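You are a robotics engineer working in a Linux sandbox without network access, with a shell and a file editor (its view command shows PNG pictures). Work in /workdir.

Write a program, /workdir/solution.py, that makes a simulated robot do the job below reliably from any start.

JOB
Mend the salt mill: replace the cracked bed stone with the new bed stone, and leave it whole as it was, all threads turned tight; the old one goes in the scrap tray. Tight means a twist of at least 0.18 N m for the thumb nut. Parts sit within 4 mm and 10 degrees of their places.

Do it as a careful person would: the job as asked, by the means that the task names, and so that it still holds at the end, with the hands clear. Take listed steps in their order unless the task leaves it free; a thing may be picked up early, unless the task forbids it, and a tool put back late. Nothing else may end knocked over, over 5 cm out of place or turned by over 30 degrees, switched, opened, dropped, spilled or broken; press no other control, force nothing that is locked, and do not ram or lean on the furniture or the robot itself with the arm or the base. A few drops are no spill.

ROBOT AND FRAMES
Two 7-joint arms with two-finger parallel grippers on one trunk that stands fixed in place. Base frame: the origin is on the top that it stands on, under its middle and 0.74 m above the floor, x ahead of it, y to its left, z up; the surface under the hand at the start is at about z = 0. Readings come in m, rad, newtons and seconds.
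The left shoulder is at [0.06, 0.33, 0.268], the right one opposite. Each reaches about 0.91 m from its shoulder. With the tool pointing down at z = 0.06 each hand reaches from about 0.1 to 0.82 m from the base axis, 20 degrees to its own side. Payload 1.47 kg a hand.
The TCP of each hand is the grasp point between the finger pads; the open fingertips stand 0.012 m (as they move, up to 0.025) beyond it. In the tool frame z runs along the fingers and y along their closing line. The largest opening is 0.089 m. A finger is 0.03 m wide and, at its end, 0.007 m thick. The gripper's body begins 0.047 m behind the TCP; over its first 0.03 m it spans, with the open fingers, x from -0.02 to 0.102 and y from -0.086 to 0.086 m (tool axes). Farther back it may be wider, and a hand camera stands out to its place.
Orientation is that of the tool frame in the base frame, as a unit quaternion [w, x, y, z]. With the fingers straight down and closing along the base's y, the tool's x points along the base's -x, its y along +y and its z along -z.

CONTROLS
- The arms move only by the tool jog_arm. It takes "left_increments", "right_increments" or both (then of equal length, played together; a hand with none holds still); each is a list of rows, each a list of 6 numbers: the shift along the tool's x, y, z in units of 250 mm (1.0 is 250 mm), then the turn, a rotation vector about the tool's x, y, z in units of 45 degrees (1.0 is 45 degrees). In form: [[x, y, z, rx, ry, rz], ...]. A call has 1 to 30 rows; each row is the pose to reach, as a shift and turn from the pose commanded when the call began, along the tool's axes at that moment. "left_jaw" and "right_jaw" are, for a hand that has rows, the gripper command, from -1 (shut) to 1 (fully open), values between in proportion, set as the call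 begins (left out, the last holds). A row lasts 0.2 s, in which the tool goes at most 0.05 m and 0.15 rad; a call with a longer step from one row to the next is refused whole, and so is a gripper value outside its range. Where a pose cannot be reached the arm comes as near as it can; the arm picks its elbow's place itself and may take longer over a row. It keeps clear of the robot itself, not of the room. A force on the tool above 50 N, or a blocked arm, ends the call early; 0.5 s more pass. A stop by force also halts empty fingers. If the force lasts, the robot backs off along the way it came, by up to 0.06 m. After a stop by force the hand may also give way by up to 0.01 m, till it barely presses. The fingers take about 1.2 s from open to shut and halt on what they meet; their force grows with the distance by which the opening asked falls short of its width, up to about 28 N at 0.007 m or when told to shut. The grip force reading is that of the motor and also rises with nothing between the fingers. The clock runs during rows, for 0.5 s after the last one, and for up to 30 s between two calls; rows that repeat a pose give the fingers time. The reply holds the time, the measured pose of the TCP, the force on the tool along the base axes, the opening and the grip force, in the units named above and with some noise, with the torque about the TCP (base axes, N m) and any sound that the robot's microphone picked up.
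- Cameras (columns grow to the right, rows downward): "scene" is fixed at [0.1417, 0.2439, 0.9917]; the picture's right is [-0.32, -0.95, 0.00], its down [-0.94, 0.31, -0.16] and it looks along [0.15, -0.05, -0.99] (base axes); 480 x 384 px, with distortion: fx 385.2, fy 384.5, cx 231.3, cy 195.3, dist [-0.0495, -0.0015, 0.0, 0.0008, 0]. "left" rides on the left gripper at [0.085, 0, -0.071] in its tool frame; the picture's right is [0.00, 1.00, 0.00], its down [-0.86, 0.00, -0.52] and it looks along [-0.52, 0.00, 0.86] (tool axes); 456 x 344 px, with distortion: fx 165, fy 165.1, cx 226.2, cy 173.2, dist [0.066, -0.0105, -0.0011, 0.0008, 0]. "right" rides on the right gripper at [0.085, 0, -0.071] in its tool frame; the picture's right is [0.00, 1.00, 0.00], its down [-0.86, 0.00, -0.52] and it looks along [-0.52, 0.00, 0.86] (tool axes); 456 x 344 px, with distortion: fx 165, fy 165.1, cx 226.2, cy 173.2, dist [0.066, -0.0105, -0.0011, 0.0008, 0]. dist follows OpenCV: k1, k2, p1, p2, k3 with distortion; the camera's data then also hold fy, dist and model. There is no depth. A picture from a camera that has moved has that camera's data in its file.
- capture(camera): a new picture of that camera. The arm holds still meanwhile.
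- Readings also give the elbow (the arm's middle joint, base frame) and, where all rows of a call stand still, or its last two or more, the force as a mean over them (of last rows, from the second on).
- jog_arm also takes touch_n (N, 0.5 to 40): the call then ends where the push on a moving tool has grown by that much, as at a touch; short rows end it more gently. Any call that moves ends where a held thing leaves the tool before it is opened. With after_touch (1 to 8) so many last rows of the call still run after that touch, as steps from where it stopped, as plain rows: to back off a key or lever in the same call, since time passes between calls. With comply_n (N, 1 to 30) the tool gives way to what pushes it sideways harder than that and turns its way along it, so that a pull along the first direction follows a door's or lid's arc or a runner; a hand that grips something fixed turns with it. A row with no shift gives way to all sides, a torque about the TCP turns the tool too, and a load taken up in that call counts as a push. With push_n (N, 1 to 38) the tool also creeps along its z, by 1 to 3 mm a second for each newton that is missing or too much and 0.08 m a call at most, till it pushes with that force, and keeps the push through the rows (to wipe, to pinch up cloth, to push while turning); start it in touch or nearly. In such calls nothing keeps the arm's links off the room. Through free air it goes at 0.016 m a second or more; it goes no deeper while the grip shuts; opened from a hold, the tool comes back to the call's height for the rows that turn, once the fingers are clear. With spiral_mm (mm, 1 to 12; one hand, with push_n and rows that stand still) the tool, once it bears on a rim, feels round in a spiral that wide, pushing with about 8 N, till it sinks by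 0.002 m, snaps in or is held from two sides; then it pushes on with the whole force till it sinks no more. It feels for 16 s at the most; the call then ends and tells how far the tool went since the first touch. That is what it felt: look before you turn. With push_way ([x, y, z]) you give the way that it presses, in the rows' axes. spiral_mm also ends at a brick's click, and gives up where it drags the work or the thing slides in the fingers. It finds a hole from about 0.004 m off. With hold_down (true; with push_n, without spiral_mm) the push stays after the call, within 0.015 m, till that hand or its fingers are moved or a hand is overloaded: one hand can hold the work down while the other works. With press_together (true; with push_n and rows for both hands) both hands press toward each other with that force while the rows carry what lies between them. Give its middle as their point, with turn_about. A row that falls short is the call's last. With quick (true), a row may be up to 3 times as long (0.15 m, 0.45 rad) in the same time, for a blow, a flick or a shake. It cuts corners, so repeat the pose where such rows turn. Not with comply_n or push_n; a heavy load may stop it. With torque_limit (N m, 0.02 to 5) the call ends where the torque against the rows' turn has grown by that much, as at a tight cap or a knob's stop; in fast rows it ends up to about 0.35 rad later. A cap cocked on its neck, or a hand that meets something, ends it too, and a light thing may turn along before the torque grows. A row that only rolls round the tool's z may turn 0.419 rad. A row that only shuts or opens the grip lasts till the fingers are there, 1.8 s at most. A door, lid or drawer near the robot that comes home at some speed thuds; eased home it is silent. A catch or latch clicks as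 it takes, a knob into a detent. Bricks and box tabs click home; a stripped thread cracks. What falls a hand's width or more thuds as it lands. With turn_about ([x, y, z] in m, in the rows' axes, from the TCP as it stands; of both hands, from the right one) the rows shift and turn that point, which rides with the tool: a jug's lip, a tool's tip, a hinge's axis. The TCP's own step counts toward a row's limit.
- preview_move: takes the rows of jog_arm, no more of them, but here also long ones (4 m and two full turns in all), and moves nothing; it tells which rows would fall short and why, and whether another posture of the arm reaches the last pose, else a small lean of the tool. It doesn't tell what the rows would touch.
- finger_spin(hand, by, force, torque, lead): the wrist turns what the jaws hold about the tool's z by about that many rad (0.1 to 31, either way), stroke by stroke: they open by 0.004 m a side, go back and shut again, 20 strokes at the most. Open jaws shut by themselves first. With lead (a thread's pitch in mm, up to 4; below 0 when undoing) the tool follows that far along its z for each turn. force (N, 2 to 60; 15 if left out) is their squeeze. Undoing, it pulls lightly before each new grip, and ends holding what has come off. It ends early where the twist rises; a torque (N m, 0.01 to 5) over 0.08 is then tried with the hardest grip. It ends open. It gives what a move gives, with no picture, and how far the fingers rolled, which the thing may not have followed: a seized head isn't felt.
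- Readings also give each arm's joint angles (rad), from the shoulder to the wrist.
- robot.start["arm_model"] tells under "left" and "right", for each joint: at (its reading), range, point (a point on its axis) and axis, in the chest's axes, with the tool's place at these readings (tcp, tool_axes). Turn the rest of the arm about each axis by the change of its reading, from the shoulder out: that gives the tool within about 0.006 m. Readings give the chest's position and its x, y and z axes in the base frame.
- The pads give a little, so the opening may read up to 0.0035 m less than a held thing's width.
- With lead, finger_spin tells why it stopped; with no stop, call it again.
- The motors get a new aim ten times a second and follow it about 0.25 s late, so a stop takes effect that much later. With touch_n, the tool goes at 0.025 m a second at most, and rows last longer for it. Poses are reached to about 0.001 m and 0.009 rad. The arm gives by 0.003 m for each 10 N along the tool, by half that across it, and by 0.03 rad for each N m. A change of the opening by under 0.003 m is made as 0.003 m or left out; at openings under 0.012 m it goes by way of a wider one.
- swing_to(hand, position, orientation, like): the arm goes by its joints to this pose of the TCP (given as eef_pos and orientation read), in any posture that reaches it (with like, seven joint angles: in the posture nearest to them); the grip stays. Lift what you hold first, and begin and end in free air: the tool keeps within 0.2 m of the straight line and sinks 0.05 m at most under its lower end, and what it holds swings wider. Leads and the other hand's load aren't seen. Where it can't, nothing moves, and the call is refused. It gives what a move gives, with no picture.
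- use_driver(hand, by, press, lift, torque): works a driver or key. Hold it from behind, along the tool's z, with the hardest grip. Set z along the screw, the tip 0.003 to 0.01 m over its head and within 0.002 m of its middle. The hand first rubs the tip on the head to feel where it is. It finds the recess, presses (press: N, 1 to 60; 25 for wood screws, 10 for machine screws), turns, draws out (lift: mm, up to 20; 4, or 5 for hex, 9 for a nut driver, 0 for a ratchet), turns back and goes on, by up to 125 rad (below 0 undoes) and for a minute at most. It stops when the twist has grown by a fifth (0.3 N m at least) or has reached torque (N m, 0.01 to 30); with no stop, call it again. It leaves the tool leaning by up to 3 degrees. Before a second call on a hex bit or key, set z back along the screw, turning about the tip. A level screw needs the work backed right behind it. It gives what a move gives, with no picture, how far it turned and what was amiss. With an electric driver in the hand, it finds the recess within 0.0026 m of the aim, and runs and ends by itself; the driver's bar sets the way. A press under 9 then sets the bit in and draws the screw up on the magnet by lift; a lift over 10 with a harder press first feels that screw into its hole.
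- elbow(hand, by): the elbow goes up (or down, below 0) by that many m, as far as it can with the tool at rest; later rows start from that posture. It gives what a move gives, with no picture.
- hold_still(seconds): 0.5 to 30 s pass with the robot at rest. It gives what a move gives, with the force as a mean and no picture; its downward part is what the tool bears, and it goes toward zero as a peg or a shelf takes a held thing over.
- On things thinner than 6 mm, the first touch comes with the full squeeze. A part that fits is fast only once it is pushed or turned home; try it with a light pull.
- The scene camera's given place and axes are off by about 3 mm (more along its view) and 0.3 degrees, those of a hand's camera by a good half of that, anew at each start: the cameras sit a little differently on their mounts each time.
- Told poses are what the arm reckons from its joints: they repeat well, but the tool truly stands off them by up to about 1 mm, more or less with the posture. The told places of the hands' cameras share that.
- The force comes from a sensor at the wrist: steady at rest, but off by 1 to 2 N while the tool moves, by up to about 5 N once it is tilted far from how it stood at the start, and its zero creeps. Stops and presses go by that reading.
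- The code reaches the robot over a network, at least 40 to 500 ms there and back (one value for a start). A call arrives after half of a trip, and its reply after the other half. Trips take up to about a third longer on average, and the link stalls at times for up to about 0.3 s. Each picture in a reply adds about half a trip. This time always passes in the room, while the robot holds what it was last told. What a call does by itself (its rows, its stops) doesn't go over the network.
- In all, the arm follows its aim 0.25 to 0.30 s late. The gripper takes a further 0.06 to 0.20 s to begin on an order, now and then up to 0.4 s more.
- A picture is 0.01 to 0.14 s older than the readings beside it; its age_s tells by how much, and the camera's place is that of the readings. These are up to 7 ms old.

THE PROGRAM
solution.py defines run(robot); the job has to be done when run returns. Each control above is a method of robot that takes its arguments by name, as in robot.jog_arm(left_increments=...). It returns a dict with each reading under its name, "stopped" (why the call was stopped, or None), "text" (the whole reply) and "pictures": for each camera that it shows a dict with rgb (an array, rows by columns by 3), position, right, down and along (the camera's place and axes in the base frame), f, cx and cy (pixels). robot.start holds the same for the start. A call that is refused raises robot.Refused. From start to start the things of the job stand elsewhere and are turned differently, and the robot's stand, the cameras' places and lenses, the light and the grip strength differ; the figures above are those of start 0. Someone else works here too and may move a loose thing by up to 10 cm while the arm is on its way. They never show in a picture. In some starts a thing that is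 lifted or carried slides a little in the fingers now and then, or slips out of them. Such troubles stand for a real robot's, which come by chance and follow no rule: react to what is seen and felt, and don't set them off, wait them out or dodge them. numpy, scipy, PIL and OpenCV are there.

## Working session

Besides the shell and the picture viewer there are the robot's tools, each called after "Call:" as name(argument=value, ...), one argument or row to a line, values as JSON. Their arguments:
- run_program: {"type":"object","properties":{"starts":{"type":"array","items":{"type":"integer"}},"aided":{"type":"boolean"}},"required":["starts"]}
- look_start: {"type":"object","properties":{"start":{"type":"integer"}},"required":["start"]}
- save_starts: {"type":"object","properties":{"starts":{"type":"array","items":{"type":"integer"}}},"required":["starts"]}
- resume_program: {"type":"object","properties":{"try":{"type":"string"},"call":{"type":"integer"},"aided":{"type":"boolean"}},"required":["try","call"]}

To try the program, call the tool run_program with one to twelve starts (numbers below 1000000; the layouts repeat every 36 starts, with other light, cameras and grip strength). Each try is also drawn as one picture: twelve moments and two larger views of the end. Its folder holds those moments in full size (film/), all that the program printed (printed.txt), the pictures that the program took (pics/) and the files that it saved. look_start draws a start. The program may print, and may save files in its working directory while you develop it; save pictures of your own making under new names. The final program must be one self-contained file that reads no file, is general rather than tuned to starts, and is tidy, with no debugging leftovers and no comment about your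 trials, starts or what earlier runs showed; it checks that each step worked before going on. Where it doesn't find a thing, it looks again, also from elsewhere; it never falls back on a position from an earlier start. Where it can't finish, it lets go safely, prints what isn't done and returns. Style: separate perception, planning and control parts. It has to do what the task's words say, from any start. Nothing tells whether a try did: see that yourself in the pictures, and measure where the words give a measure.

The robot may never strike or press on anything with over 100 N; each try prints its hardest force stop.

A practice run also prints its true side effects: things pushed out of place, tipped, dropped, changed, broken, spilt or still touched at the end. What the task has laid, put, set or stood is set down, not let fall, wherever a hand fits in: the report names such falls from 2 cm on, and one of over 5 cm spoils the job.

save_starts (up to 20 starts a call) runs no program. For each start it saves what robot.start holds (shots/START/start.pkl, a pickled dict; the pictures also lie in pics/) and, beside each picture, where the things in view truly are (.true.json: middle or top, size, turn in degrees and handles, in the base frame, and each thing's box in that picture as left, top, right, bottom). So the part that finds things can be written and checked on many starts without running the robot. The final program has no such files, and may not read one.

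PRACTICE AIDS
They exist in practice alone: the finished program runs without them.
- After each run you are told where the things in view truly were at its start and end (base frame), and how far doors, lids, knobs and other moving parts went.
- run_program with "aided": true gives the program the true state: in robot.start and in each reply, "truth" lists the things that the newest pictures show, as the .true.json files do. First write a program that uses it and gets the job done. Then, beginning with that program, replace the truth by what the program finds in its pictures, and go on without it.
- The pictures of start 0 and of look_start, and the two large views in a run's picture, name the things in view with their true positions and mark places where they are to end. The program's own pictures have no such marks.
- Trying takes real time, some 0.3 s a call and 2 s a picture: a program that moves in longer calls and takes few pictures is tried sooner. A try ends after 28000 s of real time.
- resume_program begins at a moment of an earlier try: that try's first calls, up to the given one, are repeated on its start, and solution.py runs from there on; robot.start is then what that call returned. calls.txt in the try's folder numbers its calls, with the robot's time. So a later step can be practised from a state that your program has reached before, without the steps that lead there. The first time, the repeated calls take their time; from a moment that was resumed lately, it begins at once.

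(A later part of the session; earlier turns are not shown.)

```bash
cd /workdir && sed -n 160,340p src/b_see.py
```

```text
    def __init__(self, picture, error, balls, hand=None, held=None):
        self.told = np.array(picture['position']), np.column_stack([picture[axis] for axis in ('right', 'down', 'along')])
        self.error = error         # of the camera's mount: a shift and a turn in its own axes, shared by all its views
        self.focal = np.array([picture['f'], picture.get('fy', picture['f'])])
        self.centre, self.warp = np.array([picture['cx'], picture['cy']]), np.array(picture.get('dist', np.zeros(5)))
        self.balls = balls[np.linalg.norm(balls[:, :3] - self.eye, axis=1) > (0.2 if hand else 0.0)]
        self.hand, self.held = ([shape_and_place] if shape_and_place else [] for shape_and_place in (hand, held))
        rgb = np.float32(picture['rgb'])
        self.size = np.array(rgb.shape[1::-1])
        self.ground = self.ground_points()
        self.contrasts = rgb @ (TONE_AXES * np.float32([2.0, 2.0, 1.0]))
        rgb = cv2.GaussianBlur(rgb, (0, 0), 0.7)
        self.tones = np.log((rgb + 8) / (310 - rgb)) @ TONE_AXES
        self.tones -= self.table_tone()
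        self.likenesses = {}

    @property
    def eye(self):
        position, axes = self.told
        return position + axes @ self.error[:3]

    def pixels(self, points, error=None):
        """Where points show in the picture; far outside of it if they are not in front."""
        position, axes = self.told
        error = self.error if error is None else error
        turned = axes @ Rotation.from_rotvec(error[3:]).as_matrix()
        x, y, z = turned.T @ (points.reshape(-1, 3) - position - axes @ error[:3]).T
        x, y = np.clip([x, y] / np.maximum(z, 1e-4), -1.7, 1.7)
        k1, k2, p1, p2, k3 = self.warp
        square = x * x + y * y
        gain = 1 + square * (k1 + square * (k2 + square * k3)) + 2 * (p1 * y + p2 * x)
        pixels = np.stack([x * gain + p2 * square, y * gain + p1 * square], -1) * self.focal + self.centre
        return pixels.reshape(points.shape[:-1] + (2,))

    def ground_points(self):
        """Where the ray of each cell of the picture meets the table's plane, or ends far off."""
        position, axes = self.told
        cells = np.stack(np.meshgrid(*(np.arange(self.COARSE / 2, size, self.COARSE) for size in self.size)), -1)
        rays = cv2.undistortPoints(((cells - self.centre) / self.focal).reshape(-1, 1, 2), np.eye(3), self.warp)
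        rays = np.insert(rays.reshape(cells.shape), 2, 1.0, axis=2) @ axes.T
        return position + rays * position[2] / np.maximum(-rays[..., 2:], position[2] / 3)

    def shows(self, points, others=()):
        """Whether each of the points is in the picture, and hidden neither by the robot nor by the other things."""
        pixels, rays = self.pixels(points), points - self.eye
        shown = np.all((pixels > 1) & (pixels < self.size - 2), 1)
        length = np.linalg.norm(rays, axis=1, keepdims=True)
        centres = self.balls[:, :3] - self.eye
        along = np.clip(rays / length @ centres.T, 0, length)
        shown &= np.all(np.sum(centres ** 2, 1) - along ** 2 > (self.balls[:, 3] + 0.005) ** 2, 1)
        for shape, place in chain(self.hand, others):
            shown[shown] = ~shape.hides(place, self.eye, points[shown])
        return shown

    def mask(self, others=()):
        """1 for the pixels that show neither the robot nor the other things."""
        cells = self.shows(self.ground.reshape(-1, 3), others).reshape(self.ground.shape[:2])
        return cv2.resize(np.float32(cells), tuple(self.size))

    @staticmethod
    def sample(image, pixels):
        if not pixels.size:
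            return np.zeros(pixels.shape[:-1] + image.shape[2:])
        column = np.float32(pixels).reshape(len(pixels), -1, 2)
        return cv2.remap(image, column, None, cv2.INTER_LINEAR).reshape(pixels.shape[:-1] + image.shape[2:])

    def table_tone(self):
        """The commonest oak-like tone where the table's plane shows."""
        points = self.ground.reshape(-1, 3)
        points = points[self.shows(points) & (np.linalg.norm(points, axis=1) < 1.0)]
        tone = np.array([*OAK, -0.6])
        for spread in (0.12, 0.08, 0.06, 0.06) if len(points) > 100 else ():
            tones = self.sample(self.tones, self.pixels(points))
            weights = np.exp(-0.5 * np.sum(((tones - tone) / [spread, spread, 0.7]) ** 2, 1))
            tone = (weights @ tones + 10 * tone) / (weights.sum() + 10)
        return tone

    def likeness(self, colour):
        """For each pixel, from 0 to 1: how far it has this colour rather than the table's, white or any other."""
        if colour not in self.likenesses:
            odds = {name: np.exp(-0.5 * np.sum(((self.tones - tone) / spread) ** 2, 2))
                    for name in {colour, 'table', 'white'} for tone, spread in np.float32([COLOURS[name]])}
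            self.likenesses[colour] = odds[colour] / (sum(odds.values()) + 0.02)
        return self.likenesses[colour]

    def resemblance(self, shape, places, mask):
        """For many places, from -1 to 1: how far a shape's colours show there, and stop at its silhouette."""
        def mean(image, points, counted):
            return np.sum(counted * self.sample(image * mask, self.pixels(placed(points, places))), 1) / (counted.sum(1) + 0.5)
        inside = [mean(self.likeness(colour) - 0.3, points, shape.facing(places, self.eye, facets))
                  for colour, (points, facets) in shape.specks.items()]
        weights = [2.0 if colour == shape.main_colour else 1.0 for colour in shape.specks]
        points, facets = shape.halo
        outside = 1.5 * mean(self.likeness(shape.main_colour), points, shape.facing(places, self.eye, facets).sum(2) == 1)
        return np.average(inside, 0, weights) - outside

    def outline(self, shape, place, others):
        """The marks of a shape that should show as edges: on its silhouette, and on its creases."""
        facing = shape.facing(place, self.eye)[shape.beside]
        marks = np.flatnonzero(facing.any(1) & (shape.creased | ~facing.all(1)))
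        points = placed(shape.marks[marks], place)
        return marks[self.shows(points, [(shape, place), *others])]

    def edges(self, shape, place, reach, others):
        """Looks across a shape's outline, so many pixels to either side, for the picture's own edges.

        Gives the marks, the edges' pixels and normals, how far off they lie, the length of each, and its strength.
        """
        marks = self.outline(shape, place, others)
        if not len(marks):
            return None
        pixels = self.pixels(placed(shape.marks[marks], place))
        runs = self.pixels(placed(shape.marks[marks] + shape.runs[marks], place)) - pixels
        lengths = np.linalg.norm(runs, axis=1) + 1e-6
        normals = runs[:, ::-1] * [1, -1] / lengths[:, None]
        steps = np.arange(-reach - 1.5, reach + 1.6, 0.5)
        across = pixels[:, None] + steps[:, None] * normals[:, None]
        strips = np.mean([self.sample(self.contrasts, across + share * runs[:, None]) for share in (-0.33, 0, 0.33)], 0)
        slopes = np.linalg.norm(strips[:, 4:] - strips[:, :-4], axis=2) / (strips[..., 2].mean(1, keepdims=True) + 30)
        before, here, after = slopes[:, :-2], slopes[:, 1:-1], slopes[:, 2:]
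        appeal = np.sqrt(here) * (here >= np.maximum(before, after)) * np.exp(-(steps[3:-3] / reach) ** 2)
        best = np.arange(len(marks)), appeal.argmax(1)
        offsets = steps[3:-3][best[1]] + 0.25 * ((after - before) / (2 * here - before - after + 1e-9))[best].clip(-1, 1)
        strengths = (here ** 2 / (here ** 2 + 0.12 ** 2) * (appeal > 0))[best]
        return Edges(shape.marks[marks], pixels + offsets[:, None] * normals, normals, offsets, lengths, strengths)


def fit(shape, place, slack, views, others=(), reaches=(5, 3, 2, 2), mount_slack=np.zeros((0, 6))):
    """Moves a shape from a place till its outline lies on the views' edges.

    slack: rows of the likely changes of the place. With mount_slack, the error of the camera's mount is found too.
    """
    changes, start = block_diag(slack, mount_slack), np.r_[place, np.zeros(6)]
    amounts = np.zeros(len(changes))
    for reach in reaches:
        state = start + amounts @ changes
        rows = [np.zeros((0, len(changes) + 2))]
        for view in views:
            edges = view.edges(shape, state[:6], reach, others)
            if edges:
                pixels = np.array([view.pixels(placed(edges.marks, state[:6] + nudge[:6]), view.error + nudge[6:])
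                                   for nudge in (np.zeros(12), *changes / 100)])
                slopes = 100 * np.sum((pixels[1:] - pixels[0]) * edges.normals, 2)
                rows.append(np.column_stack([*slopes, edges.offsets, edges.strengths * np.minimum(edges.lengths / 4, 1)]))
        slopes, offsets, trust = np.split(np.vstack(rows), [-2, -1], 1)
        step = np.zeros((len(changes), 1))
        for scale in np.array([0.8, 0.5, 0.35, 0.25, 0.25]) * reach:
            weighted = slopes * trust / (1 + ((offsets - slopes @ step) / scale) ** 2) ** 2
            step = np.linalg.solve(weighted.T @ slopes + np.eye(len(changes)), weighted.T @ offsets - amounts[:, None])
        amounts += step[:, 0]
        views[0].error += step[:, 0] @ changes[:, 6:]
    return place + amounts @ changes[:, :6]


def evidence(shape, place, views, others):
    """From 0 to 1, how well the views bear a place out: the shape must show, lie on edges, and stand out in its colour."""
    shown, found, length, inside, outside = 0.0, 0.0, 10.0, [], []
    for view in views:
        edges = view.edges(shape, place, 4, others)
        specks, facets = shape.specks[shape.main_colour]
        specks, halo = placed(specks[shape.facing(place, view.eye, facets)], place), placed(shape.halo[0], place)
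        if edges is None or not len(specks):
            continue
        found += (edges.strengths * np.exp(-0.5 * (edges.offsets / 2) ** 2)) @ edges.lengths
        length += edges.lengths.sum()
        shown += np.mean(view.shows(specks, others))
        specks = specks[view.shows(specks, [(shape, place), *others])]
        halo = halo[view.shows(halo, others) & ~shape.hides(place, view.eye, 2 * halo - view.eye)]
        inside += list(view.sample(view.likeness(shape.main_colour), view.pixels(specks)))
        outside += list(view.sample(view.likeness(shape.main_colour), view.pixels(halo)))
    contrast = sum(inside) / (len(inside) + 1) - sum(outside) / (len(outside) + 1)
    return found / length * min(1.0, shown / 0.7) * min(1.0, contrast / 0.65)


def guesses(shape, places, views, others, count=4):
    """Yields the few places, each near one of those given, where the views most resemble a shape."""
    masks = [view.mask(others) for view in views]

    def scores(places):
        return np.concatenate([sum(view.resemblance(shape, some, mask) for view, mask in zip(views, masks))
                               for some in np.array_split(places, len(places) // 2000 + 1)])
```

```bash
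cd /workdir && cat src/c_plan.py
```

```text
# =============================================================================================
# Planning: where a hand can stand, and how it gets there without touching anything
# =============================================================================================


class Chain:
    """One arm's kinematics, for many postures at once."""
    LOCKED_SHOULDER = 0.55     # an upright upper arm, swivelled by a right angle, cannot follow a jog

    def __init__(self, model, chest):
        self.zero = np.array(model['at'])
        self.points = np.array(model['point']) + chest
        self.axes = np.array(model['axis']) / np.linalg.norm(model['axis'], axis=1, keepdims=True)
        self.tcp = np.array(model['tcp']) + chest
        self.tool = np.array(model['tool_axes']).T
        self.low, self.high = np.array(model['range']).T
        self.low[3], self.low[5] = 0.48, 0.15      # keeps off a straight elbow and a straight wrist
        self.foot = self.points[0, :2]

    def forward(self, q):
        """TCP, tool axes, and each joint's point and axis."""
        turn, shift = np.tile(np.eye(3), (len(q), 1, 1)), np.zeros((len(q), 3))
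        points, axes = [], []
        for i in range(7):
            points.append(turn @ self.points[i] + shift)
            axes.append(turn @ self.axes[i])
            turn = turn @ Rotation.from_rotvec(np.outer(q[:, i] - self.zero[i], self.axes[i])).as_matrix()
            shift = points[-1] - turn @ self.points[i]
        return turn @ self.tcp + shift, turn @ self.tool, np.stack(points, 1), np.stack(axes, 1)

    def solve(self, q, poses, steps, keep_swivel=False):
        """Least joint motion toward the poses, as the robot's own jog makes it. Also what is left."""
        q, wanted = np.array(q, float), attitude(poses)
        for _ in range(steps):
            tcp, tool, points, axes = self.forward(q)
            twist = Rotation.from_matrix(wanted @ tool.transpose(0, 2, 1)).as_rotvec()
            error = np.hstack([poses[:, :3] - tcp, 0.3 * twist])
            jacobian = np.concatenate([np.cross(axes, tcp[:, None] - points), 0.3 * axes], 2)
            if keep_swivel:
                jacobian[:, 2] = 0
            normal = jacobian.transpose(0, 2, 1) @ jacobian + 1e-5 * np.eye(6)
            step = (jacobian @ np.linalg.solve(normal, error[..., None]))[..., 0]
            q += step * np.minimum(1, 0.5 / (np.abs(step).max(1, keepdims=True) + 1e-9))
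        return q, np.linalg.norm(error, axis=1)

    def track(self, q, paths):
        """The postures along paths (N, steps, 5); NaN from where a path is lost."""
        postures, lost = [], np.zeros(len(paths), bool)
        q = np.broadcast_to(q, (len(paths), 7))
        for poses in paths.transpose(1, 0, 2):
            q, left = self.solve(q, poses, 4)
            lost |= (left > 0.002) | (np.hypot(np.sin(q[:, 1]), np.cos(q[:, 2])) < self.LOCKED_SHOULDER)
            postures.append(np.where(lost[:, None], np.nan, q))
        return np.stack(postures, 1)

    def postures(self, poses):
        """Elbow-up postures (swivels, N, 7) that reach the poses; NaN where there is none."""
        offset = poses[:, :2] - self.foot
        seed = np.tile([0.0, 0.0, 0.0, 2.2, 0.0, 1.0, 0.0], (len(poses), 1))
        seed[:, 0] = np.arctan2(offset[:, 1], offset[:, 0]) * self.axes[0, 2]
        found = [self.solve(seed, poses, 20, keep_swivel=True)]
        for way in (0.45, -0.45):
            q = found[0][0]
            for _ in range(3):
                found.append(self.solve(q + way * np.eye(7)[2], poses, 6, keep_swivel=True))
                q = found[-1][0]
        q = np.array([np.where(left[:, None] < 0.002, q, np.nan) for q, left in found])
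        q[..., 6] = wrap(q[..., 6])
        return q

    def balls(self, q, hand):
        """Balls (x, y, z, radius) that cover the arm from its upper link on; the hand's come last."""
        tcp, tool, points, axes = self.forward(q)
        shoulder, upper, elbow, wrist, flange = (points[:, i] for i in (0, 2, 3, 5, 6))
        forearm = axes[:, 4] * np.sign(np.sum(axes[:, 4] * (wrist - elbow), 1, keepdims=True))
        links = [(shoulder - 0.06 * axes[:, 1], 0.06), (0.7 * shoulder + 0.3 * upper - 0.05 * axes[:, 1], 0.06),
                 (0.35 * shoulder + 0.65 * upper, 0.065), (elbow, 0.08)]
        links += [(wrist - back * forearm, 0.06) for back in (0.27, 0.18, 0.09, 0.0)]
        links += [(flange - back * tool[:, :, 2], 0.05) for back in (0.097, 0.03)]
        centres = np.concatenate([np.stack([centre for centre, _ in links], 1),
                                  tcp[:, None] + hand[:, :3] @ tool.transpose(0, 2, 1)], 1)
        radii = np.r_[[radius for _, radius in links], hand[:, 3]]
        return np.concatenate([centres, np.broadcast_to(radii[:, None], centres.shape[:2] + (1,))], 2)


def hand_balls(gap):
    """Balls that cover a hand, in the tool's frame."""
    tip, half = fingertip(gap), gap / 2
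    balls = [(0, 0, -0.17, 0.045), (0.088, 0, -0.075, 0.022), (0.055, 0, -0.1, 0.02), (-0.04, 0, -0.12, 0.025)]
    for side in (1, -1):
        balls += [(x, side * (half + 0.004), tip - 0.004, 0.005) for x in (0.011, -0.011)]
        balls += [(0, side * (half + 0.006), tip - 0.028, 0.017), (0, side * (half + 0.02), tip - 0.06, 0.022),
                  (0, side * 0.025, -0.09, 0.04), (0, side * 0.015, -0.125, 0.042)]
    return np.array(balls)


def solid(place, top, ahead=0.0, half=(0.0, 0.0), radius=0.0):
    """An upright box with rounded corners, or a post, that stands on the table."""
    x, y, _, yaw = place[:4]
    return x + ahead * np.cos(yaw), y + ahead * np.sin(yaw), yaw, *half, radius, top


def distance_to(solids, balls):
    """The gaps (..., balls, solids) between balls and solids."""
    x, y, yaw, long, wide, radius, top = np.array(solids, np.float32).T
    bx, by, bz, size = np.moveaxis(balls.astype(np.float32), -1, 0)[..., None]
    along = np.abs((bx - x) * np.cos(yaw) + (by - y) * np.sin(yaw)) - long
    across = np.abs((by - y) * np.cos(yaw) - (bx - x) * np.sin(yaw)) - wide
    flat = np.hypot(np.maximum(along, 0), np.maximum(across, 0)) - radius
    return np.hypot(np.maximum(flat, 0), np.maximum(bz - top, 0)) - size


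class Room:
    """What is known to stand about, and where."""

    def __init__(self):
        self.feet = []             # of the arms
        self.mill = self.tray = self.leaflet = None
        self.places = {}           # of the parts that are not in a hand
        self.let_go_at = None      # the place where a part last left the fingers
        self.resting_arm = None    # its balls
        self.table = None          # a grid of (x, y, distance from clutter and from the table's edge)

    def is_on_axis(self, place):
        return self.mill is not None and np.linalg.norm(place[:2] - self.mill[:2]) < 0.012

    def is_mounted(self, part):
        return part in self.places and self.is_on_axis(self.places[part])

    def is_seated(self, part):
        if not self.is_mounted(part):
            return False
        error = self.places[part] - at_height(self.mill, part.seat)
        return abs(error[2]) < 0.006 and (part is not CRANK or abs(wrap(error[3])) < np.radians(10))

    def is_scrapped(self, part):
        if part not in self.places:
            return False
        offset = (self.places[part] - self.tray)[:3] @ turn_z(self.tray[3])
        return np.abs(offset[:2]).max() < TRAY_HALF - part.radius + 0.002

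    def ground(self, points):
        """The height of what a thing would lie on, at each of the points."""
        heights = np.zeros(points.shape[:-1])
        for place, half, top in ((self.tray, TRAY_HALF, TRAY_FLOOR), (self.mill, PLATE_HALF, PLATE_TOP), (self.mill, BASE_HALF, BASE_TOP)):
            if place is not None:
                heights = np.where(np.all(np.abs((points - place[:3]) @ turn_z(place[3]))[..., :2] < half, -1), top, heights)
        return heights

    def clutter_gap(self, balls):
        """The least gap between those of the balls (..., balls, 4) that hang low and any clutter."""
        if self.table is None:
            return np.inf
        cells = np.clip((balls[..., :2] - self.table[0, 0, :2]) / CELL + 0.5, 0, len(self.table) - 1).astype(int)
        gaps = self.table[cells[..., 0], cells[..., 1], 2] - balls[..., 3]
        return np.where(balls[..., 2] - balls[..., 3] < CLUTTER_TOP, gaps, np.inf).min(-1)

    def fixed_balls(self):
        """Balls that cover the robot's trunk and the feet of its arms."""
        feet = [(*foot, z, 0.06) for foot in self.feet for z in np.arange(0.02, 0.3, 0.06)]
        mast = [(-0.25 * (z - 0.11), 0, z, 0.018) for z in np.arange(0.14, 0.9, 0.03)]
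        return np.array([(0, 0, 0.03, 0.04), *((x, 0, 0.1, 0.028) for x in (0.05, 0.0, -0.04, -0.08)), *mast, *feet])

    def solids(self, ignore=()):
        """All solids but those of the things named; 'mill' takes in the parts that are on it."""
        origin = np.zeros(4)
        solids = [solid(origin, 0.07, radius=0.05), solid(origin, 0.115, -0.02, (0.09, 0.026))]
        solids += [solid(origin, z + 0.06, -0.25 * (z - 0.11), radius=0.025) for z in np.arange(0.14, 0.9, 0.1)]
        if self.mill is not None and 'mill' not in ignore:
            solids += [solid(self.mill, 0.008, half=PLATE_HALF), solid(self.mill, 0.03, half=(BASE_HALF, BASE_HALF)),
                       solid(self.mill[:4] - [0, 0, 0, np.pi / 2], 0.02, BASE_HALF, (0.022, 0.04)),
                       solid(self.mill, SPINDLE_TOP, radius=0.008)]
        if self.tray is not None and 'tray' not in ignore:
            solids.append(solid(self.tray, TRAY_RIM, half=(TRAY_HALF, TRAY_HALF)))
        if self.leaflet is not None:
            solids += self.leaflet_and_wall()
        for part, place in self.places.items():
            if part in ignore or 'mill' in ignore and self.is_mounted(part):
                continue
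            if lean_of(place) > LEVEL:
                solids += [solid((x, y, 0, 0), z + radius, radius=radius) for *middle, radius in part.balls
                           for x, y, z in placed(np.array([middle]), place)]
                continue
            solids.append(solid(place, place[2] + part.height, radius=part.radius))
            if part is CRANK:
                solids += [solid(place, place[2] + part.height, KNOB_REACH / 2, (KNOB_REACH / 2, 0.007)),
                           solid(place, place[2] + KNOB_TOP, KNOB_REACH, radius=KNOB_RADIUS)]
        return solids

    def leaflet_and_wall(self):
        """The leaflet as a stair. The wall runs square to the mill, somewhere behind the leaflet."""
        steps = 16
        solids = []
        for k in range(steps):
            front = LEAFLET_LEAN * k / steps
            solids.append(solid(self.leaflet, LEAFLET_HIGH * (k + 1) / steps, (front + LEAFLET_DEEP) / 2,
                                ((LEAFLET_DEEP - front) / 2, LEAFLET_HALF), 0.004))
        square = self.leaflet[3] if self.mill is None else self.mill[3]
        askew = wrap(4 * (self.leaflet[3] - square)) / 4
        behind = LEAFLET_DEEP * np.cos(askew) + LEAFLET_HALF * abs(np.sin(askew))
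        return solids + [solid(self.leaflet[:4] - [0, 0, 0, askew], 2.0, behind + 1.0, (1.0, 3.0))]

    def clearance(self, balls, ignore=()):
        """The least gap between an arm's balls (..., balls, 4) and anything else, the robot's own feet too."""
        gap = distance_to(self.solids(ignore), balls).min((-1, -2))
        columns = [solid((*foot, 0, 0), 0.32, radius=0.055) for foot in self.feet]
        gap = np.minimum(gap, distance_to(columns, balls[..., 8:, :]).min((-1, -2)))
        apart = np.linalg.norm(balls[..., None, :3] - self.resting_arm[:, :3], axis=-1)
        return np.minimum(gap, (apart - balls[..., None, 3] - self.resting_arm[:, 3] - 0.02).min((-1, -2)))


def grasp_poses(part, place, yaws=None, offset=None):
    """Hand poses that hold a part at a place. offset: the part from the TCP, along the hand's bearing."""
    if yaws is None:
        yaws = [place[3]] if part is CRANK else place[3] + np.arange(24) * np.pi / 12
    if offset is None:
        offset = [-part.grip_ahead, 0.0, -part.grip_up]
    yaws = np.array(yaws, float)
    return np.column_stack([place[:3] - turn_z(yaws) @ offset, yaws, np.full(len(yaws), part.tilt)])


def righting_tilt(place, poses):
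    """How far a hand that grips a part in these poses would have to lean to hold it upright."""
    up = axes_of(place)[:, 2]
    toward_camera = -turn_z(poses[..., 3])[..., 0] @ up
    return wrap(np.arctan2(toward_camera, up[2]) + poses[..., 4] - np.pi / 4) + np.pi / 4


def taking_poses(part, place, yaws=None):
    """Hand poses that take a part as it lies. One that lies over is taken by its barrel, with the fingers square to its axis."""
    if lean_of(place) < LEVEL:
        return grasp_poses(part, place, None if part is CRANK else yaws)
    up, (middle, radius) = axes_of(place)[:, 2], part.barrel
    if lean_of(place) < np.pi - LEVEL:
        yaws = np.arctan2(up[1], up[0]) + np.array([0, np.pi])
    poses = grasp_poses(part, np.r_[placed(middle[None], place)[0], place[3:]], yaws, np.zeros(3))
    poses = np.vstack([poses * [1, 1, 1, 1, 0] + [0, 0, 0, 0, tilt] for tilt in (-0.175, 0.0, 0.175)])
    depth = min(radius / 2, 0.012, poses[0, 2] - 0.006)        # of the barrel's middle between the pads
    poses[:, :3] -= attitude(poses) @ [-0.007, 0.0, fingertip(2 * radius) - depth]
    return poses


@dataclass
class Way:
    """A way to a pose over a target: jogged along a path, and then, if need be, swung to a pose."""
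    cost: float
    target: np.ndarray
    path: np.ndarray
    posture: np.ndarray        # at its end
    swing: np.ndarray = None


class Planner:
    """Chooses poses, postures and paths for one arm."""
    LEAST_GAP, EASY_GAP = 0.004, 0.045
    SWING_COST = 2.5

    def __init__(self, chain, room):
        self.chain, self.room = chain, room
        self.barred = np.zeros((0, 5))     # poses that the arm has turned out not to reach

    def bar(self, pose):
        self.barred = np.vstack([self.barred, pose])

    def strain(self, q, hand, ignore=()):
        """0 for postures (..., 7) with room to spare, more near things or joint limits, inf where barred."""
        flat = q.reshape(-1, 7)
        margin = np.minimum(flat - self.chain.low, self.chain.high - flat) - [0.05, 0.05, 0.05, 0.02, 0.05, 0.05, 0.1]
        fit = margin.min(1) > 0
        strain = np.full(len(flat), np.inf)
        if fit.any():
            balls = self.chain.balls(flat[fit], hand)
            gap = self.room.clearance(balls, ignore)
            tight = 3 * np.maximum(0, 1 - gap / self.EASY_GAP) + 1.5 * np.maximum(0, 1 - margin[fit].min(1) / 0.2)
            tight += 4 * np.maximum(0, 1 - self.room.clutter_gap(balls[:, -len(hand):]) / 0.02)
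            strain[fit] = np.where(gap > self.LEAST_GAP, tight, np.inf)
        return strain.reshape(q.shape[:-1])

    def stances(self, targets, hover, hand, ignore=()):
        """For each target, the cost and posture of the best stance that can also rise to the hover height."""
        q = self.chain.postures(targets)
        cost = self.strain(q, hand, ignore) + 0.6 * np.abs(np.nan_to_num(q[..., 2]))
        apart = targets[:, None] - self.barred
        failures = np.sum(np.hypot(np.linalg.norm(apart[..., :2], axis=2) / 0.03, wrap(apart[..., 3]) / 0.35) < 1, 1)
        cost += np.where(failures < 2, 5.0 * failures, np.inf)
        swivel, which = np.nonzero(np.isfinite(cost))
        if len(which):
            rise = np.linspace(targets[which], at_height(targets[which], hover), 3, axis=1)[:, 1:]
            cost[swivel, which] += 0.3 * self.strain(self.chain.track(q[swivel, which], rise), hand, ignore).max(1)
        return cost.min(0), q[cost.argmin(0), np.arange(len(targets))]

    def effort(self, resting_arm):
        """What the whole job would cost this arm, with the other one resting so."""
        room = self.room
        other, room.resting_arm = room.resting_arm, resting_arm
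        grips = [(part, place, 'mill' if room.is_mounted(part) else part) for part, place in room.places.items()]
        total = 0.0
        for part, place, ignore in grips + [(OLD_STONE, room.tray, 'tray')]:
            cost, _ = self.stances(grasp_poses(part, place), part.hover, hand_balls(part.opening), [ignore])
            total += min(cost.min(), 100.0 if ignore == 'mill' else 10.0)
        room.resting_arm = other
        return total + 6 * abs(np.linalg.norm(room.mill[:2] - self.chain.foot) - 0.4)

    def spin_range(self, q, pose, hand):
        """How far the hand can turn about the vertical over the mill: clockwise (below 0), and the other way."""
        step = np.array([-0.25, 0.25])
        paths = pose + np.multiply.outer(np.outer(step, np.arange(1, 26)), np.eye(5)[3])
        free = self.strain(self.chain.track(q, paths), hand, ['mill']) < 2.8
        return step * np.cumprod(free, 1).sum(1)

    def ways(self, q, pose, targets, hover, hand, ignore=(), extra_cost=0.0):
        """Ways from the present posture to the hover height over any of the targets, the best first."""
        cost, postures = self.stances(targets, hover, hand, ignore)
        extra_cost = np.broadcast_to(extra_cost, cost.shape)
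        rank = cost + extra_cost + 0.2 * np.abs(np.nan_to_num(postures[:, 6]) - q[6])
        best = [i for i in np.argsort(rank)[:10] if np.isfinite(rank[i])]
        if not best:
            return []
        ways = self.jogged_ways(q, pose, targets[best], hover, hand, ignore, extra_cost[best])
        for i in best[:4]:
            ways += self.swung_ways(q, pose, targets[i], postures[i], hover, hand, rank[i])
        return sorted(ways, key=lambda way: way.cost)

    def jogged_ways(self, q, pose, targets, hover, hand, ignore, extra_cost):
        share = np.linspace(0, 1, 13)
        slope = max(pose[2], hover) * (1 - share) + hover * share
        profiles = [slope, slope + 0.08 * np.sin(np.pi * share), np.maximum(slope, 0.26), np.maximum(slope, 0.36)]
        paths, extra = [], []
        for target, more in zip(targets, extra_cost):
            turn = wrap(target[3] - pose[3])
            for turn, heights, curved in product((turn, turn - np.copysign(2 * np.pi, turn)), profiles, (False, True)):
                paths.append(self.path(pose, np.r_[target[:3], pose[3] + turn, target[4]], heights, hover, curved))
                extra.append(more)
        paths = np.array(paths)
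        postures = self.chain.track(q, paths)
        on_way = self.strain(postures[:, 2:-2], hand).max(1)
        at_end = self.strain(postures[:, -2:], hand, ignore).max(1)
        steps = np.abs(np.diff(paths, axis=1))
        seconds = np.maximum(np.linalg.norm(steps[..., :3], axis=2) / 0.22, steps[..., 3:].max(2) / 0.7).sum(1)
        swivel = np.nan_to_num(postures[:, -1, 2])
        cost = at_end + 0.5 * on_way + 0.12 * seconds + 2 * swivel ** 2 + extra
        best = {*np.argsort(cost)[:8], *np.argsort(cost + 100 * paths[..., 2].max(1))[:4]}       # and the best low ones
        return [Way(cost[i], paths[i, -1], paths[i, 1:-2], postures[i, -3]) for i in best if np.isfinite(cost[i])]

    def path(self, start, end, heights, hover, curved):
        """Up, across at these heights (straight, or in an arc about the arm's foot), down to hover, and to the end."""
        across = at_height(np.linspace(start, end, len(heights)), heights)
        if curved:
            first, last = (complex(*(pose[:2] - self.chain.foot)) for pose in (start, end))
            arc = first * (last / first) ** np.linspace(0, 1, len(across))
            across[:, :2] = self.chain.foot + np.column_stack([arc.real, arc.imag])
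        over = at_height(end, hover)
        return np.vstack([start, (start + across[0]) / 2, across, (across[-1] + over) / 2, over, (over + end) / 2, end])

    def swung_ways(self, q, pose, target, posture, hover, hand, cost):
        """A change of posture, made high up if it can be, because the tool's path is then the robot's own."""
        levels = np.array([0.36, 0.28, 0.22, 0.0])
        firsts = at_height(np.tile(pose, (4, 1)), np.maximum(levels, pose[2]))
        lasts = at_height(np.tile(target, (4, 1)), np.maximum(levels, hover))
        rises = self.chain.track(q, np.linspace(pose, firsts, 5, axis=1))[:, -1]
        rises[firsts[:, 2] == pose[2]] = q
        ends = self.chain.track(posture, np.linspace(target, lasts, 5, axis=1))[:, -1]
        strain = self.strain(np.linspace(rises[:, None], ends[None], 14)[1:], hand).max(0)
        lowness = 6 * np.maximum(0, 0.3 - firsts[:, 2, None]) + 6 * np.maximum(0, 0.3 - lasts[:, 2])
        total = cost + self.SWING_COST + 0.6 * strain + lowness
        i, k = np.unravel_index(np.argmin(total), total.shape)
        return [Way(total[i, k], target, firsts[i, None], ends[k], lasts[k])] if np.isfinite(total[i, k]) else []

    def detours(self, q, pose, target, hand):
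        """Ways to roomy poses, high up and at some distance, from which a target may be easier to get to."""
        toward = np.arctan2(*((pose[:2] + target[:2]) / 2 - self.chain.foot)[::-1])
        stops = np.array([[*(self.chain.foot + radius * turn_z(toward + aside)[:2, 0]), 0.3, yaw, 0.0] for radius, aside, yaw
                          in product((0.3, 0.45), np.linspace(-1, 1, 5), pose[3] + np.arange(6) * np.pi / 3)])
        stops = stops[np.linalg.norm(stops[:, :3] - pose[:3], axis=1) > 0.05]
        return self.ways(q, pose, stops, 0.3, hand, extra_cost=4 * np.linalg.norm(stops[:, :2] - target[:2], axis=1))

    def ways_to_rest(self, q, pose, other_foot):
        """Ways up, in and round the arm's foot, to postures that leave the work and the other arm free."""
        bearing = np.arctan2(*(pose[:2] - self.chain.foot)[::-1])
        top, share = at_height(pose, 0.40), np.linspace(0, 1, 14)
        paths = []
        for sweep, radius, turn in product(np.radians(np.arange(-160, 161, 20)), (0.2, 0.3, 0.42), (-1.5, 0.0, 1.5)):
            arc = np.outer(share, [0, 0, 0, sweep + turn, -pose[4]]) + top
            arc[:, :2] = self.chain.foot + radius * turn_z(bearing + sweep * share)[:, :2, 0]
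            paths.append(np.vstack([np.linspace(pose, arc[0], 5)[1:-1], arc]))
        paths, hand = np.array(paths), hand_balls(FULL_OPENING)
        postures = self.chain.track(q, paths)
        on_way = self.strain(postures[:, 1:], hand).max(1) + 0.3 * np.abs(postures[:, -1] - q).max(1)
        free = np.isfinite(on_way)
        paths, reached, on_way = paths[free], postures[free, -1], on_way[free]
        loose = [place for part, place in self.room.places.items() if not self.room.is_mounted(part)]
        work = [solid(place, 0.6) for place in (self.room.mill, self.room.mill, self.room.tray, *loose, (*other_foot, 0, 0))]
        ways = []
        for swivel in (0.0, 1.2, -1.2, 2.2, -2.2) if len(paths) else ():     # turns the shoulder's housing aside
            last, left = self.chain.solve(reached + swivel * np.array([-1, 0, 1, 0, 0, 0, 0]), paths[:, -1], 12, True)
            gaps = distance_to(work, self.chain.balls(last, hand))
            cost = on_way + self.strain(np.linspace(reached, last, 6), hand).max(0) + np.where(left < 0.002, 0, np.inf)
            cost += 20 * np.maximum(0, 0.4 - gaps[:, 8:].min((1, 2))) + 40 * np.maximum(0, 0.18 - gaps[:, :8, :-1].min(1)).sum(1).clip(0, 0.3)
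            ways += [Way(cost[i] + 1.5 * bool(swivel), paths[i, -1], paths[i], last[i], paths[i, -1] if swivel else None)
                     for i in np.argsort(cost)[:4] if np.isfinite(cost[i])]
        return sorted(ways, key=lambda way: way.cost)

    def way_out(self, part, middle):
        """A short shift along the table that takes a part clear of other things, and toward the arm's easy reach."""
        shifts = 0.05 * turn_z(np.arange(16) * np.pi / 8)[:, :, 0]
        probes = np.insert((middle * [1, 1, 0] + np.multiply.outer([0.3, 1.0], shifts)), 3, part.radius, axis=2)
        gaps = distance_to(self.room.solids([part]), probes).min(2).clip(None, 0.06)
        reach = np.abs(np.linalg.norm(probes[1, :, :2] - self.chain.foot, axis=1) - 0.42)
        return shifts[np.argmax([3, 1] @ gaps - 0.5 * reach + np.minimum(self.room.clutter_gap(probes[1, :, None]), 0.1)), :2]

    def spots(self, part, taker_foot, tried):
        """Points of bare table where a part can wait without being in the way, and their costs: less near the mill.

        taker_foot: of the arm that will fetch it. tried: points that are not to be used again.
        """
        size, points = part.footprint, self.room.table[::2, ::2].reshape(-1, 3)
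        points = points[points[:, 2] > size + 0.03]
        for middle, least, most in [(self.chain.foot, 0.25, 0.66), (taker_foot, 0.25, 0.66), *((spot, 0.03, 9) for spot in tried)]:
            reach = np.linalg.norm(points[:, :2] - middle, axis=1)
            points = points[(reach > least) & (reach < most)]
        xy = points[:, :2]
        probes = np.column_stack([xy, np.zeros(len(xy)), np.full(len(xy), size)])
        gap = distance_to(self.room.solids([part]), probes).min(1)
        cost = np.linalg.norm(xy - self.room.mill[:2], axis=1) + 5 * np.maximum(0, 0.075 - gap)
        cost += 3 * np.maximum(0, 0.14 - points[:, 2])
        cost += 3 * np.maximum(0, 0.34 - np.linalg.norm(xy[:, None] - self.room.feet, axis=2).min(1))
        if NEW_STONE in self.room.places and not self.room.is_mounted(NEW_STONE):       # a leaning hand needs room
            cost += 3 * np.maximum(0, 0.13 + size - np.linalg.norm(xy - self.room.places[NEW_STONE][:2], axis=1))
        chosen = []
        for i in np.argsort(cost):
            if gap[i] > 0.03 and len(chosen) < 30 and np.all(np.linalg.norm(xy[i] - xy[chosen], axis=1) > 0.045):
                chosen.append(i)
        return xy[chosen], 8 * cost[chosen]
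```

```bash
cd /workdir && sed -n 1,360p src/d_control.py
```

```text
# =============================================================================================
# Control: the arms' moves, and the steps of the job
# =============================================================================================


class Mishap(Exception):
    """A step went wrong; a fresh attempt may mend it."""


class OutOfReach(Mishap):
    """The working arm can't do what is needed; the other one may."""


class Arm:
    """One arm's readings and its plain moves."""
    STEP, TURN, ROLL = 0.045, 0.135, 0.40      # in a row: shift, turn, and turn about the tool's own axis

    def __init__(self, robot, side, room):
        self.robot, self.side, self.room = robot, side, room
        self.chain = Chain(robot.start['arm_model'][side], np.array(robot.start['chest position']))
        self.planner = Planner(self.chain, room)
        self.held = None
        self.grasp = None          # the held part's position and axes in the tool's frame
        self.width = None          # of the held part between the pads
        self.tilt = None           # of the hand when it puts the held part down
        self.askew = False         # whether the held part has to be put down and taken afresh
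        self.read(robot.start)
        self.aim = self.position, self.axes        # the pose commanded, which rows are reckoned from

    def read(self, reply):
        self.position = np.array(reply[f'{self.side}_eef_pos'])
        self.axes = Rotation.from_quat(np.roll(reply[f'{self.side}_orientation'], -1)).as_matrix()
        self.q = np.array(reply[f'{self.side}_joint angles'])
        self.gap = reply[f'{self.side}_finger_gap']

    @property
    def pose(self):
        return pose_of(self.position, self.axes)

    @property
    def held_place(self):
        position, axes = self.grasp
        return place_of(self.position + self.axes @ position, self.axes @ axes)

    @held_place.setter
    def held_place(self, place):
        self.grasp = (place[:3] - self.position) @ self.axes, self.axes.T @ axes_of(place)

    @property
    def hold(self):
        """The held part's place from the TCP and along the hand's bearing, when the hand leans to put it down."""
        return place_of(*(attitude([0, 0, 0, 0, self.tilt]) @ own for own in self.grasp))

    @property
    def depth(self):
        """How far the held part then reaches below the TCP."""
        return -placed(SHAPES[self.held].corners[:, 0], self.hold)[:, 2].min()

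    def hand(self, gap=None):
        """Balls that cover the hand and the part in it, in the tool's frame."""
        load = [(*self.grasp[0] + self.grasp[1] @ middle, radius) for *middle, radius in (self.held.balls if self.held else ())]
        return np.vstack([hand_balls(gap or self.gap), *load])

    def balls(self):
        return self.chain.balls(self.q[None], hand_balls(self.gap))[0]

    def order(self, control, **arguments):
        try:
            reply = getattr(self.robot, control)(**arguments)
        except self.robot.Refused as refusal:
            raise Mishap(f'{control} was refused: {refusal}') from None
        self.read(reply)
        return reply

    def rows(self, poses):
        position, axes = self.aim
        turns = Rotation.from_matrix(axes.T @ attitude(poses)).as_rotvec()
        for before, turn in zip(turns, turns[1:]):
            if np.linalg.norm(turn - before) > np.pi:
                turn *= 1 - 2 * np.pi / (np.linalg.norm(turn) + 1e-9)
        return np.hstack([(poses[:, :3] - position) @ axes / 0.25, turns / (np.pi / 4)])

    def jog(self, rows, opening=None, **options):
        """Plays rows; tells whether they were stopped. Raises if the held part is gone."""
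        options[f'{self.side}_increments'] = rows.tolist()
        if opening is not None:
            options[f'{self.side}_jaw'] = float(np.clip(2 * opening / FULL_OPENING - 1, -1, 1))
        stopped = bool(self.order('jog_arm', **options)['stopped'])
        position, axes = self.aim
        self.settle(position + axes @ rows[-1, :3] * 0.25, axes @ Rotation.from_rotvec(rows[-1, 3:] * np.pi / 4).as_matrix())
        if self.held and self.gap < self.width - 0.005:
            part = self.held
            self.release(part.opening)
            raise Mishap(f'the {part.name} left the fingers')
        return stopped

    def settle(self, position, axes):
        """The pose commanded lies between the one asked for and the one reached, or at the latter after a stop."""
        shift, twist = position - self.position, Rotation.from_matrix(axes @ self.axes.T).as_rotvec()
        self.aim = (self.position + 0.65 * shift * (np.abs(shift) < 0.0015),
                    Rotation.from_rotvec(0.65 * twist * (np.abs(twist).max() < 0.02)).as_matrix() @ self.axes)

    def follow(self, path, opening=None, step=STEP, **options):
        """Goes along poses at an even pace; tells whether it was stopped."""
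        path = np.vstack([pose_of(*self.aim), path])
        path[:, 3] = np.unwrap(path[:, 3])
        legs = np.diff(path, axis=0)
        rows = np.maximum(np.linalg.norm(legs[:, :3], axis=1) / step, np.linalg.norm(legs[:, 3:], axis=1) / self.TURN)
        clock = np.r_[0, np.cumsum(rows + 1e-6)]
        ticks = np.linspace(0, clock[-1], int(clock[-1]) + 2)[1:]
        poses = np.column_stack([np.interp(ticks, clock, column) for column in path.T])
        return any(self.jog(self.rows(some), opening, **options) for some in np.array_split(poses, len(poses) // 29 + 1))

    def is_at(self, pose):
        error = self.pose - pose
        return np.linalg.norm(error[:3]) < 0.003 and max(abs(wrap(error[3])), abs(error[4])) < 0.04

    def arrive(self, pose):
        """Makes up for any lag at the end of a move. The planner is told of a pose that can't be reached."""
        if not self.is_at(pose) and (self.follow(pose, step=0.02) or not self.is_at(pose)):
            self.planner.bar(pose)
            raise Mishap('the arm fell short of a pose')

    def move(self, path, opening=None, step=STEP):
        """Goes through free air."""
        if self.follow(path, opening, step):
            raise Mishap('the arm was stopped on its way')
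        self.arrive(np.atleast_2d(path)[-1])

    def feel(self, pose, force=4.0):
        """Goes gently toward a pose; tells whether it touched something."""
        touched = self.follow(pose, step=0.005, touch_n=force)
        if not touched and np.linalg.norm(self.position - pose[:3]) > 0.006:
            self.planner.bar(pose)
            raise Mishap('the arm fell short of a pose')
        return touched

    def rise(self, z, step=STEP):
        if self.position[2] < z - 0.003:
            self.move(at_height(pose_of(*self.aim), z), step=step)

    def can_follow(self, path):
        try:
            return 'fall short' not in self.robot.preview_move(**{f'{self.side}_increments': self.rows(path).tolist()})['text']
        except self.robot.Refused:
            return False

    def go(self, way, opening=None):
        """Takes a planned way, unless the robot foresees that it can't."""
        if not self.can_follow(np.vstack([way.path, way.target]) if way.swing is None else way.path):
            return False
        self.move(way.path, opening)
        if way.swing is not None:
            try:
                self.order('swing_to', hand=self.side, position=way.swing[:3].tolist(), like=way.posture.tolist(),
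                           orientation=np.roll(Rotation.from_matrix(attitude(way.swing)).as_quat(), 1).tolist())
            except Mishap:
                self.planner.bar(way.target)
                raise
            self.settle(way.swing[:3], attitude(way.swing))
            if not self.is_at(way.swing):
                raise Mishap('the arm was stopped on its way')
        return True

    def roll(self, angle, lead=0.0, rate=ROLL, **options):
        """Turns the upright hand anticlockwise, rising by lead for each turn. Gives the angle made, and any stop."""
        turns = np.linspace(0, angle, int(abs(angle) / rate) + 2)[1:]
        rows = np.outer(turns, [0, 0, -lead / (2 * np.pi) / 0.25, 0, 0, -4 / np.pi])
        q, yaw = self.q, self.pose[3]
        stopped = self.jog(rows, **options)
        roughly = self.chain.forward(q[None])[3][0, :, 2] @ (self.q - q)
        return roughly + wrap(self.pose[3] - yaw - roughly), stopped

    def search_hole(self, force):
        """Presses straight down and feels round until the held part sinks."""
        self.jog(np.zeros((2, 6)), push_n=force, spiral_mm=4, push_way=(-self.aim[1][2]).tolist())
        self.aim = self.position, self.axes

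    def grip(self, part, place):
        askew = lean_of(place) > LEVEL
        self.jog(np.zeros((1, 6)), 0.0)
        if abs(self.gap - (2 * part.barrel[1] if askew else part.width)) > 0.0045:
            self.release(part.opening)
            raise Mishap(f'the fingers did not close on the {part.name}')
        self.held, self.width, self.askew, self.held_place = part, self.gap, askew, place
        self.tilt = np.clip(righting_tilt(place, self.pose), 0, MOST_TILT) if askew else part.tilt
        position, axes = self.grasp
        position[1] = -(axes @ part.barrel[0])[1]      # the fingers have centred it

    def release(self, opening):
        if self.held:
            self.held, self.room.let_go_at = None, self.held_place
        self.jog(np.zeros((1, 6)), opening)


class Job:
    """The steps of the job. Each checks its own result and raises a Mishap if that is amiss."""
    ATTEMPTS = 7
    TOP_OF_THINGS = 0.07       # the tallest loose thing on the table stays under this height
    THREAD_TURNS = THREAD_LENGTH / PITCH

    def __init__(self, robot):
        self.robot = robot
        self.room = Room()
        self.arm, self.other = (Arm(robot, side, self.room) for side in ('left', 'right'))
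        self.room.feet = [self.arm.chain.foot, self.other.chain.foot]
        self.room.resting_arm = self.other.balls()
        self.eyes = Eyes(self.room)
        self.fitter = None         # the arm that has measured the mill, and so does all work on it
        self.fallen = set()        # parts that may not be upright
        self.overviews = []        # the views that the things were first found in
        self.tried = []            # spots on the table where a part could not be put down
        self.stance = {}           # the hand's yaw that each seat on the mill was emptied with

    def steps(self):
        steps = [('find the things', self.survey), ('measure the mill', self.get_ready)]
        steps += [(f'take the {part.name} off', partial(self.move, part, self.lay_aside))
                  for part in (NUT, CRANK, HOPPER, RUNNER)]
        steps += [(f'scrap the {OLD_STONE.name}', partial(self.move, OLD_STONE, self.scrap))]
        steps += [(f'fit the {part.name}', partial(self.move, part, self.mount)) for part in (NEW_STONE, RUNNER, HOPPER, CRANK)]
        return steps + [(f'screw the {NUT.name} tight', partial(self.move, NUT, self.screw_on)),
                        ('take the hand clear', self.stand_clear)]

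    def attempt(self, step):
        """Does a step, afresh after each mishap; tells whether it is done."""
        for _ in range(self.ATTEMPTS):
            try:
                step()
                return True
            except Mishap as mishap:
                print(f'Mishap: {mishap}.')
                self.back_off()
        return False

    def back_off(self):
        """Straight up, to where the planned ways begin."""
        arm = self.arm
        with suppress(Mishap):
            if arm.held in self.room.places:
                arm.release(NUT.opening)
            arm.rise((arm.held or NUT).hover, step=0.01)

    def give_up(self):
        """Sets down what is held and takes the hand clear."""
        if self.arm.held:
            self.attempt(lambda: self.arm.held and self.lay_aside(self.arm.held))
        if self.arm.held:
            with suppress(Mishap):
                self.arm.feel(at_height(self.arm.pose, 0.02))
                self.arm.release(FULL_OPENING)
        self.attempt(self.stand_clear)

    def stand_clear(self):
        arm = self.arm
        arm.rise(NUT.hover)
        self.take_way(arm.planner.detours(arm.q, arm.pose, arm.pose, arm.hand()))

    # ---- getting about, and looking ---------------------------------------------------------

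    def swap_arms(self):
        self.arm, self.other = self.other, self.arm
        self.room.resting_arm = self.other.balls()

    def take_way(self, ways, opening=None):
        """Takes the first of the ways that the robot can follow, and gives its target; None if there is none."""
        if self.arm.held:          # is carried low if it can be
            ways = sorted(ways, key=lambda way: way.cost + 18 * way.path[:, 2].max())
        return next((way.target for way in ways[:6] if self.arm.go(way, opening)), None)

    def travel(self, targets, hover, ignore=(), extra_cost=0.0, opening=None):
        """Brings the hand to the hover height over the best of the targets, and gives that one."""
        arm = self.arm
        hand = arm.hand(opening)
        for _ in range(4):
            if not np.isfinite(arm.planner.stances(targets, hover, hand, ignore)[0]).any():
                break
            target = self.take_way(arm.planner.ways(arm.q, arm.pose, targets, hover, hand, ignore, extra_cost), opening)
            if target is None:
                self.take_way(arm.planner.detours(arm.q, arm.pose, targets[0], hand))
                continue
            if not arm.is_at(at_height(target, hover)):
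                arm.move(at_height(target, hover))
            if arm.can_follow(target[None]):
                return target
            arm.planner.bar(target)
        raise OutOfReach(f'the {arm.side} arm has no clear way to where it is needed')

    def ways_to_rest(self):
        return self.arm.planner.ways_to_rest(self.arm.q, self.arm.pose, self.other.chain.foot)

    def hand_over(self):
        """Takes the working arm out of the way, and goes on with the other."""
        self.take_way(self.ways_to_rest())
        self.swap_arms()

    def choose_arm(self):
        """Goes on with the arm that has the easier job once the other is out of its way."""
        efforts = []
        for _ in range(2):
            rest = [way.posture for way in self.ways_to_rest()] + [self.arm.q]
            efforts.append(self.other.planner.effort(self.arm.chain.balls(rest[0][None], hand_balls(FULL_OPENING))[0]))
            self.swap_arms()
        if efforts[1] < efforts[0]:
            self.swap_arms()
        self.hand_over()

    def view(self, camera, picture):
        balls = np.vstack([self.arm.balls(), self.other.balls(), self.room.fixed_balls()])
        hand = held = None
        for arm in (self.arm, self.other):
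            if arm.side == camera:
                hand = fingers(arm.gap), place_of(arm.position, arm.axes)
                held = arm.held and (SHAPES[arm.held], arm.held_place)
        return View(picture, self.eyes.errors[camera], balls, hand, held)

    def look(self, camera=None):
        camera = camera or self.arm.side
        return self.view(camera, self.robot.capture(camera=camera)['pictures'][camera])

    def look_round(self, middle):
        """Yields views of the table: of a point from three sides, then of the ground round it."""
        aims = [(middle, self.arm.pose[3] + k * 2 * np.pi / 3 + np.linspace(-0.8, 0.8, 5)) for k in range(3)]
        aims += [(middle + 0.25 * turn_z(k * np.pi / 3)[:2, 0], np.arange(12) * np.pi / 6) for k in range(6)]
        for point, yaws in aims:
            height = 0.38 if self.room.leaflet is None else 0.26
            targets = np.array([[*(point - 0.03 * turn_z(yaw)[:2, 0]), height, yaw, 0.0] for yaw in yaws])
            try:
                self.travel(targets, height, opening=None if self.arm.held else FULL_OPENING)
            except Mishap:
                continue
            yield self.look()

    def survey_views(self):
        """Yields the first pictures, then views all round from where the hands stand, then from farther off."""
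        yield [self.view(camera, picture) for camera, picture in self.robot.start['pictures'].items()]
        for _ in range(2):
            for _ in range(2):
                with suppress(Mishap):
                    self.travel(at_height(self.arm.pose + [[0, 0, 0, 2 * np.pi / 3, 0]], 0.38), 0.38)
                    yield [self.look()]
            self.swap_arms()
        for _ in range(2):
            yield from ([view] for view in self.look_round(self.arm.chain.foot * [1, 0.3] + [0.2, 0]))
            self.swap_arms()

    def survey(self):
        self.overviews = []
        for views in self.survey_views():
            self.overviews += views
            if self.eyes.survey(self.overviews[-3:]):
                return
        raise Mishap('not all things were found')

    def search(self, find, middle):
        """Looks here, and then round about, until find gives a place."""
        for view in chain([self.look()], self.look_round(middle[:2]), map(self.look, ['scene'])):
            place = find(view)
            if place is not None:
                return place
        raise OutOfReach(f'the {self.arm.side} hand has looked all round in vain')
```

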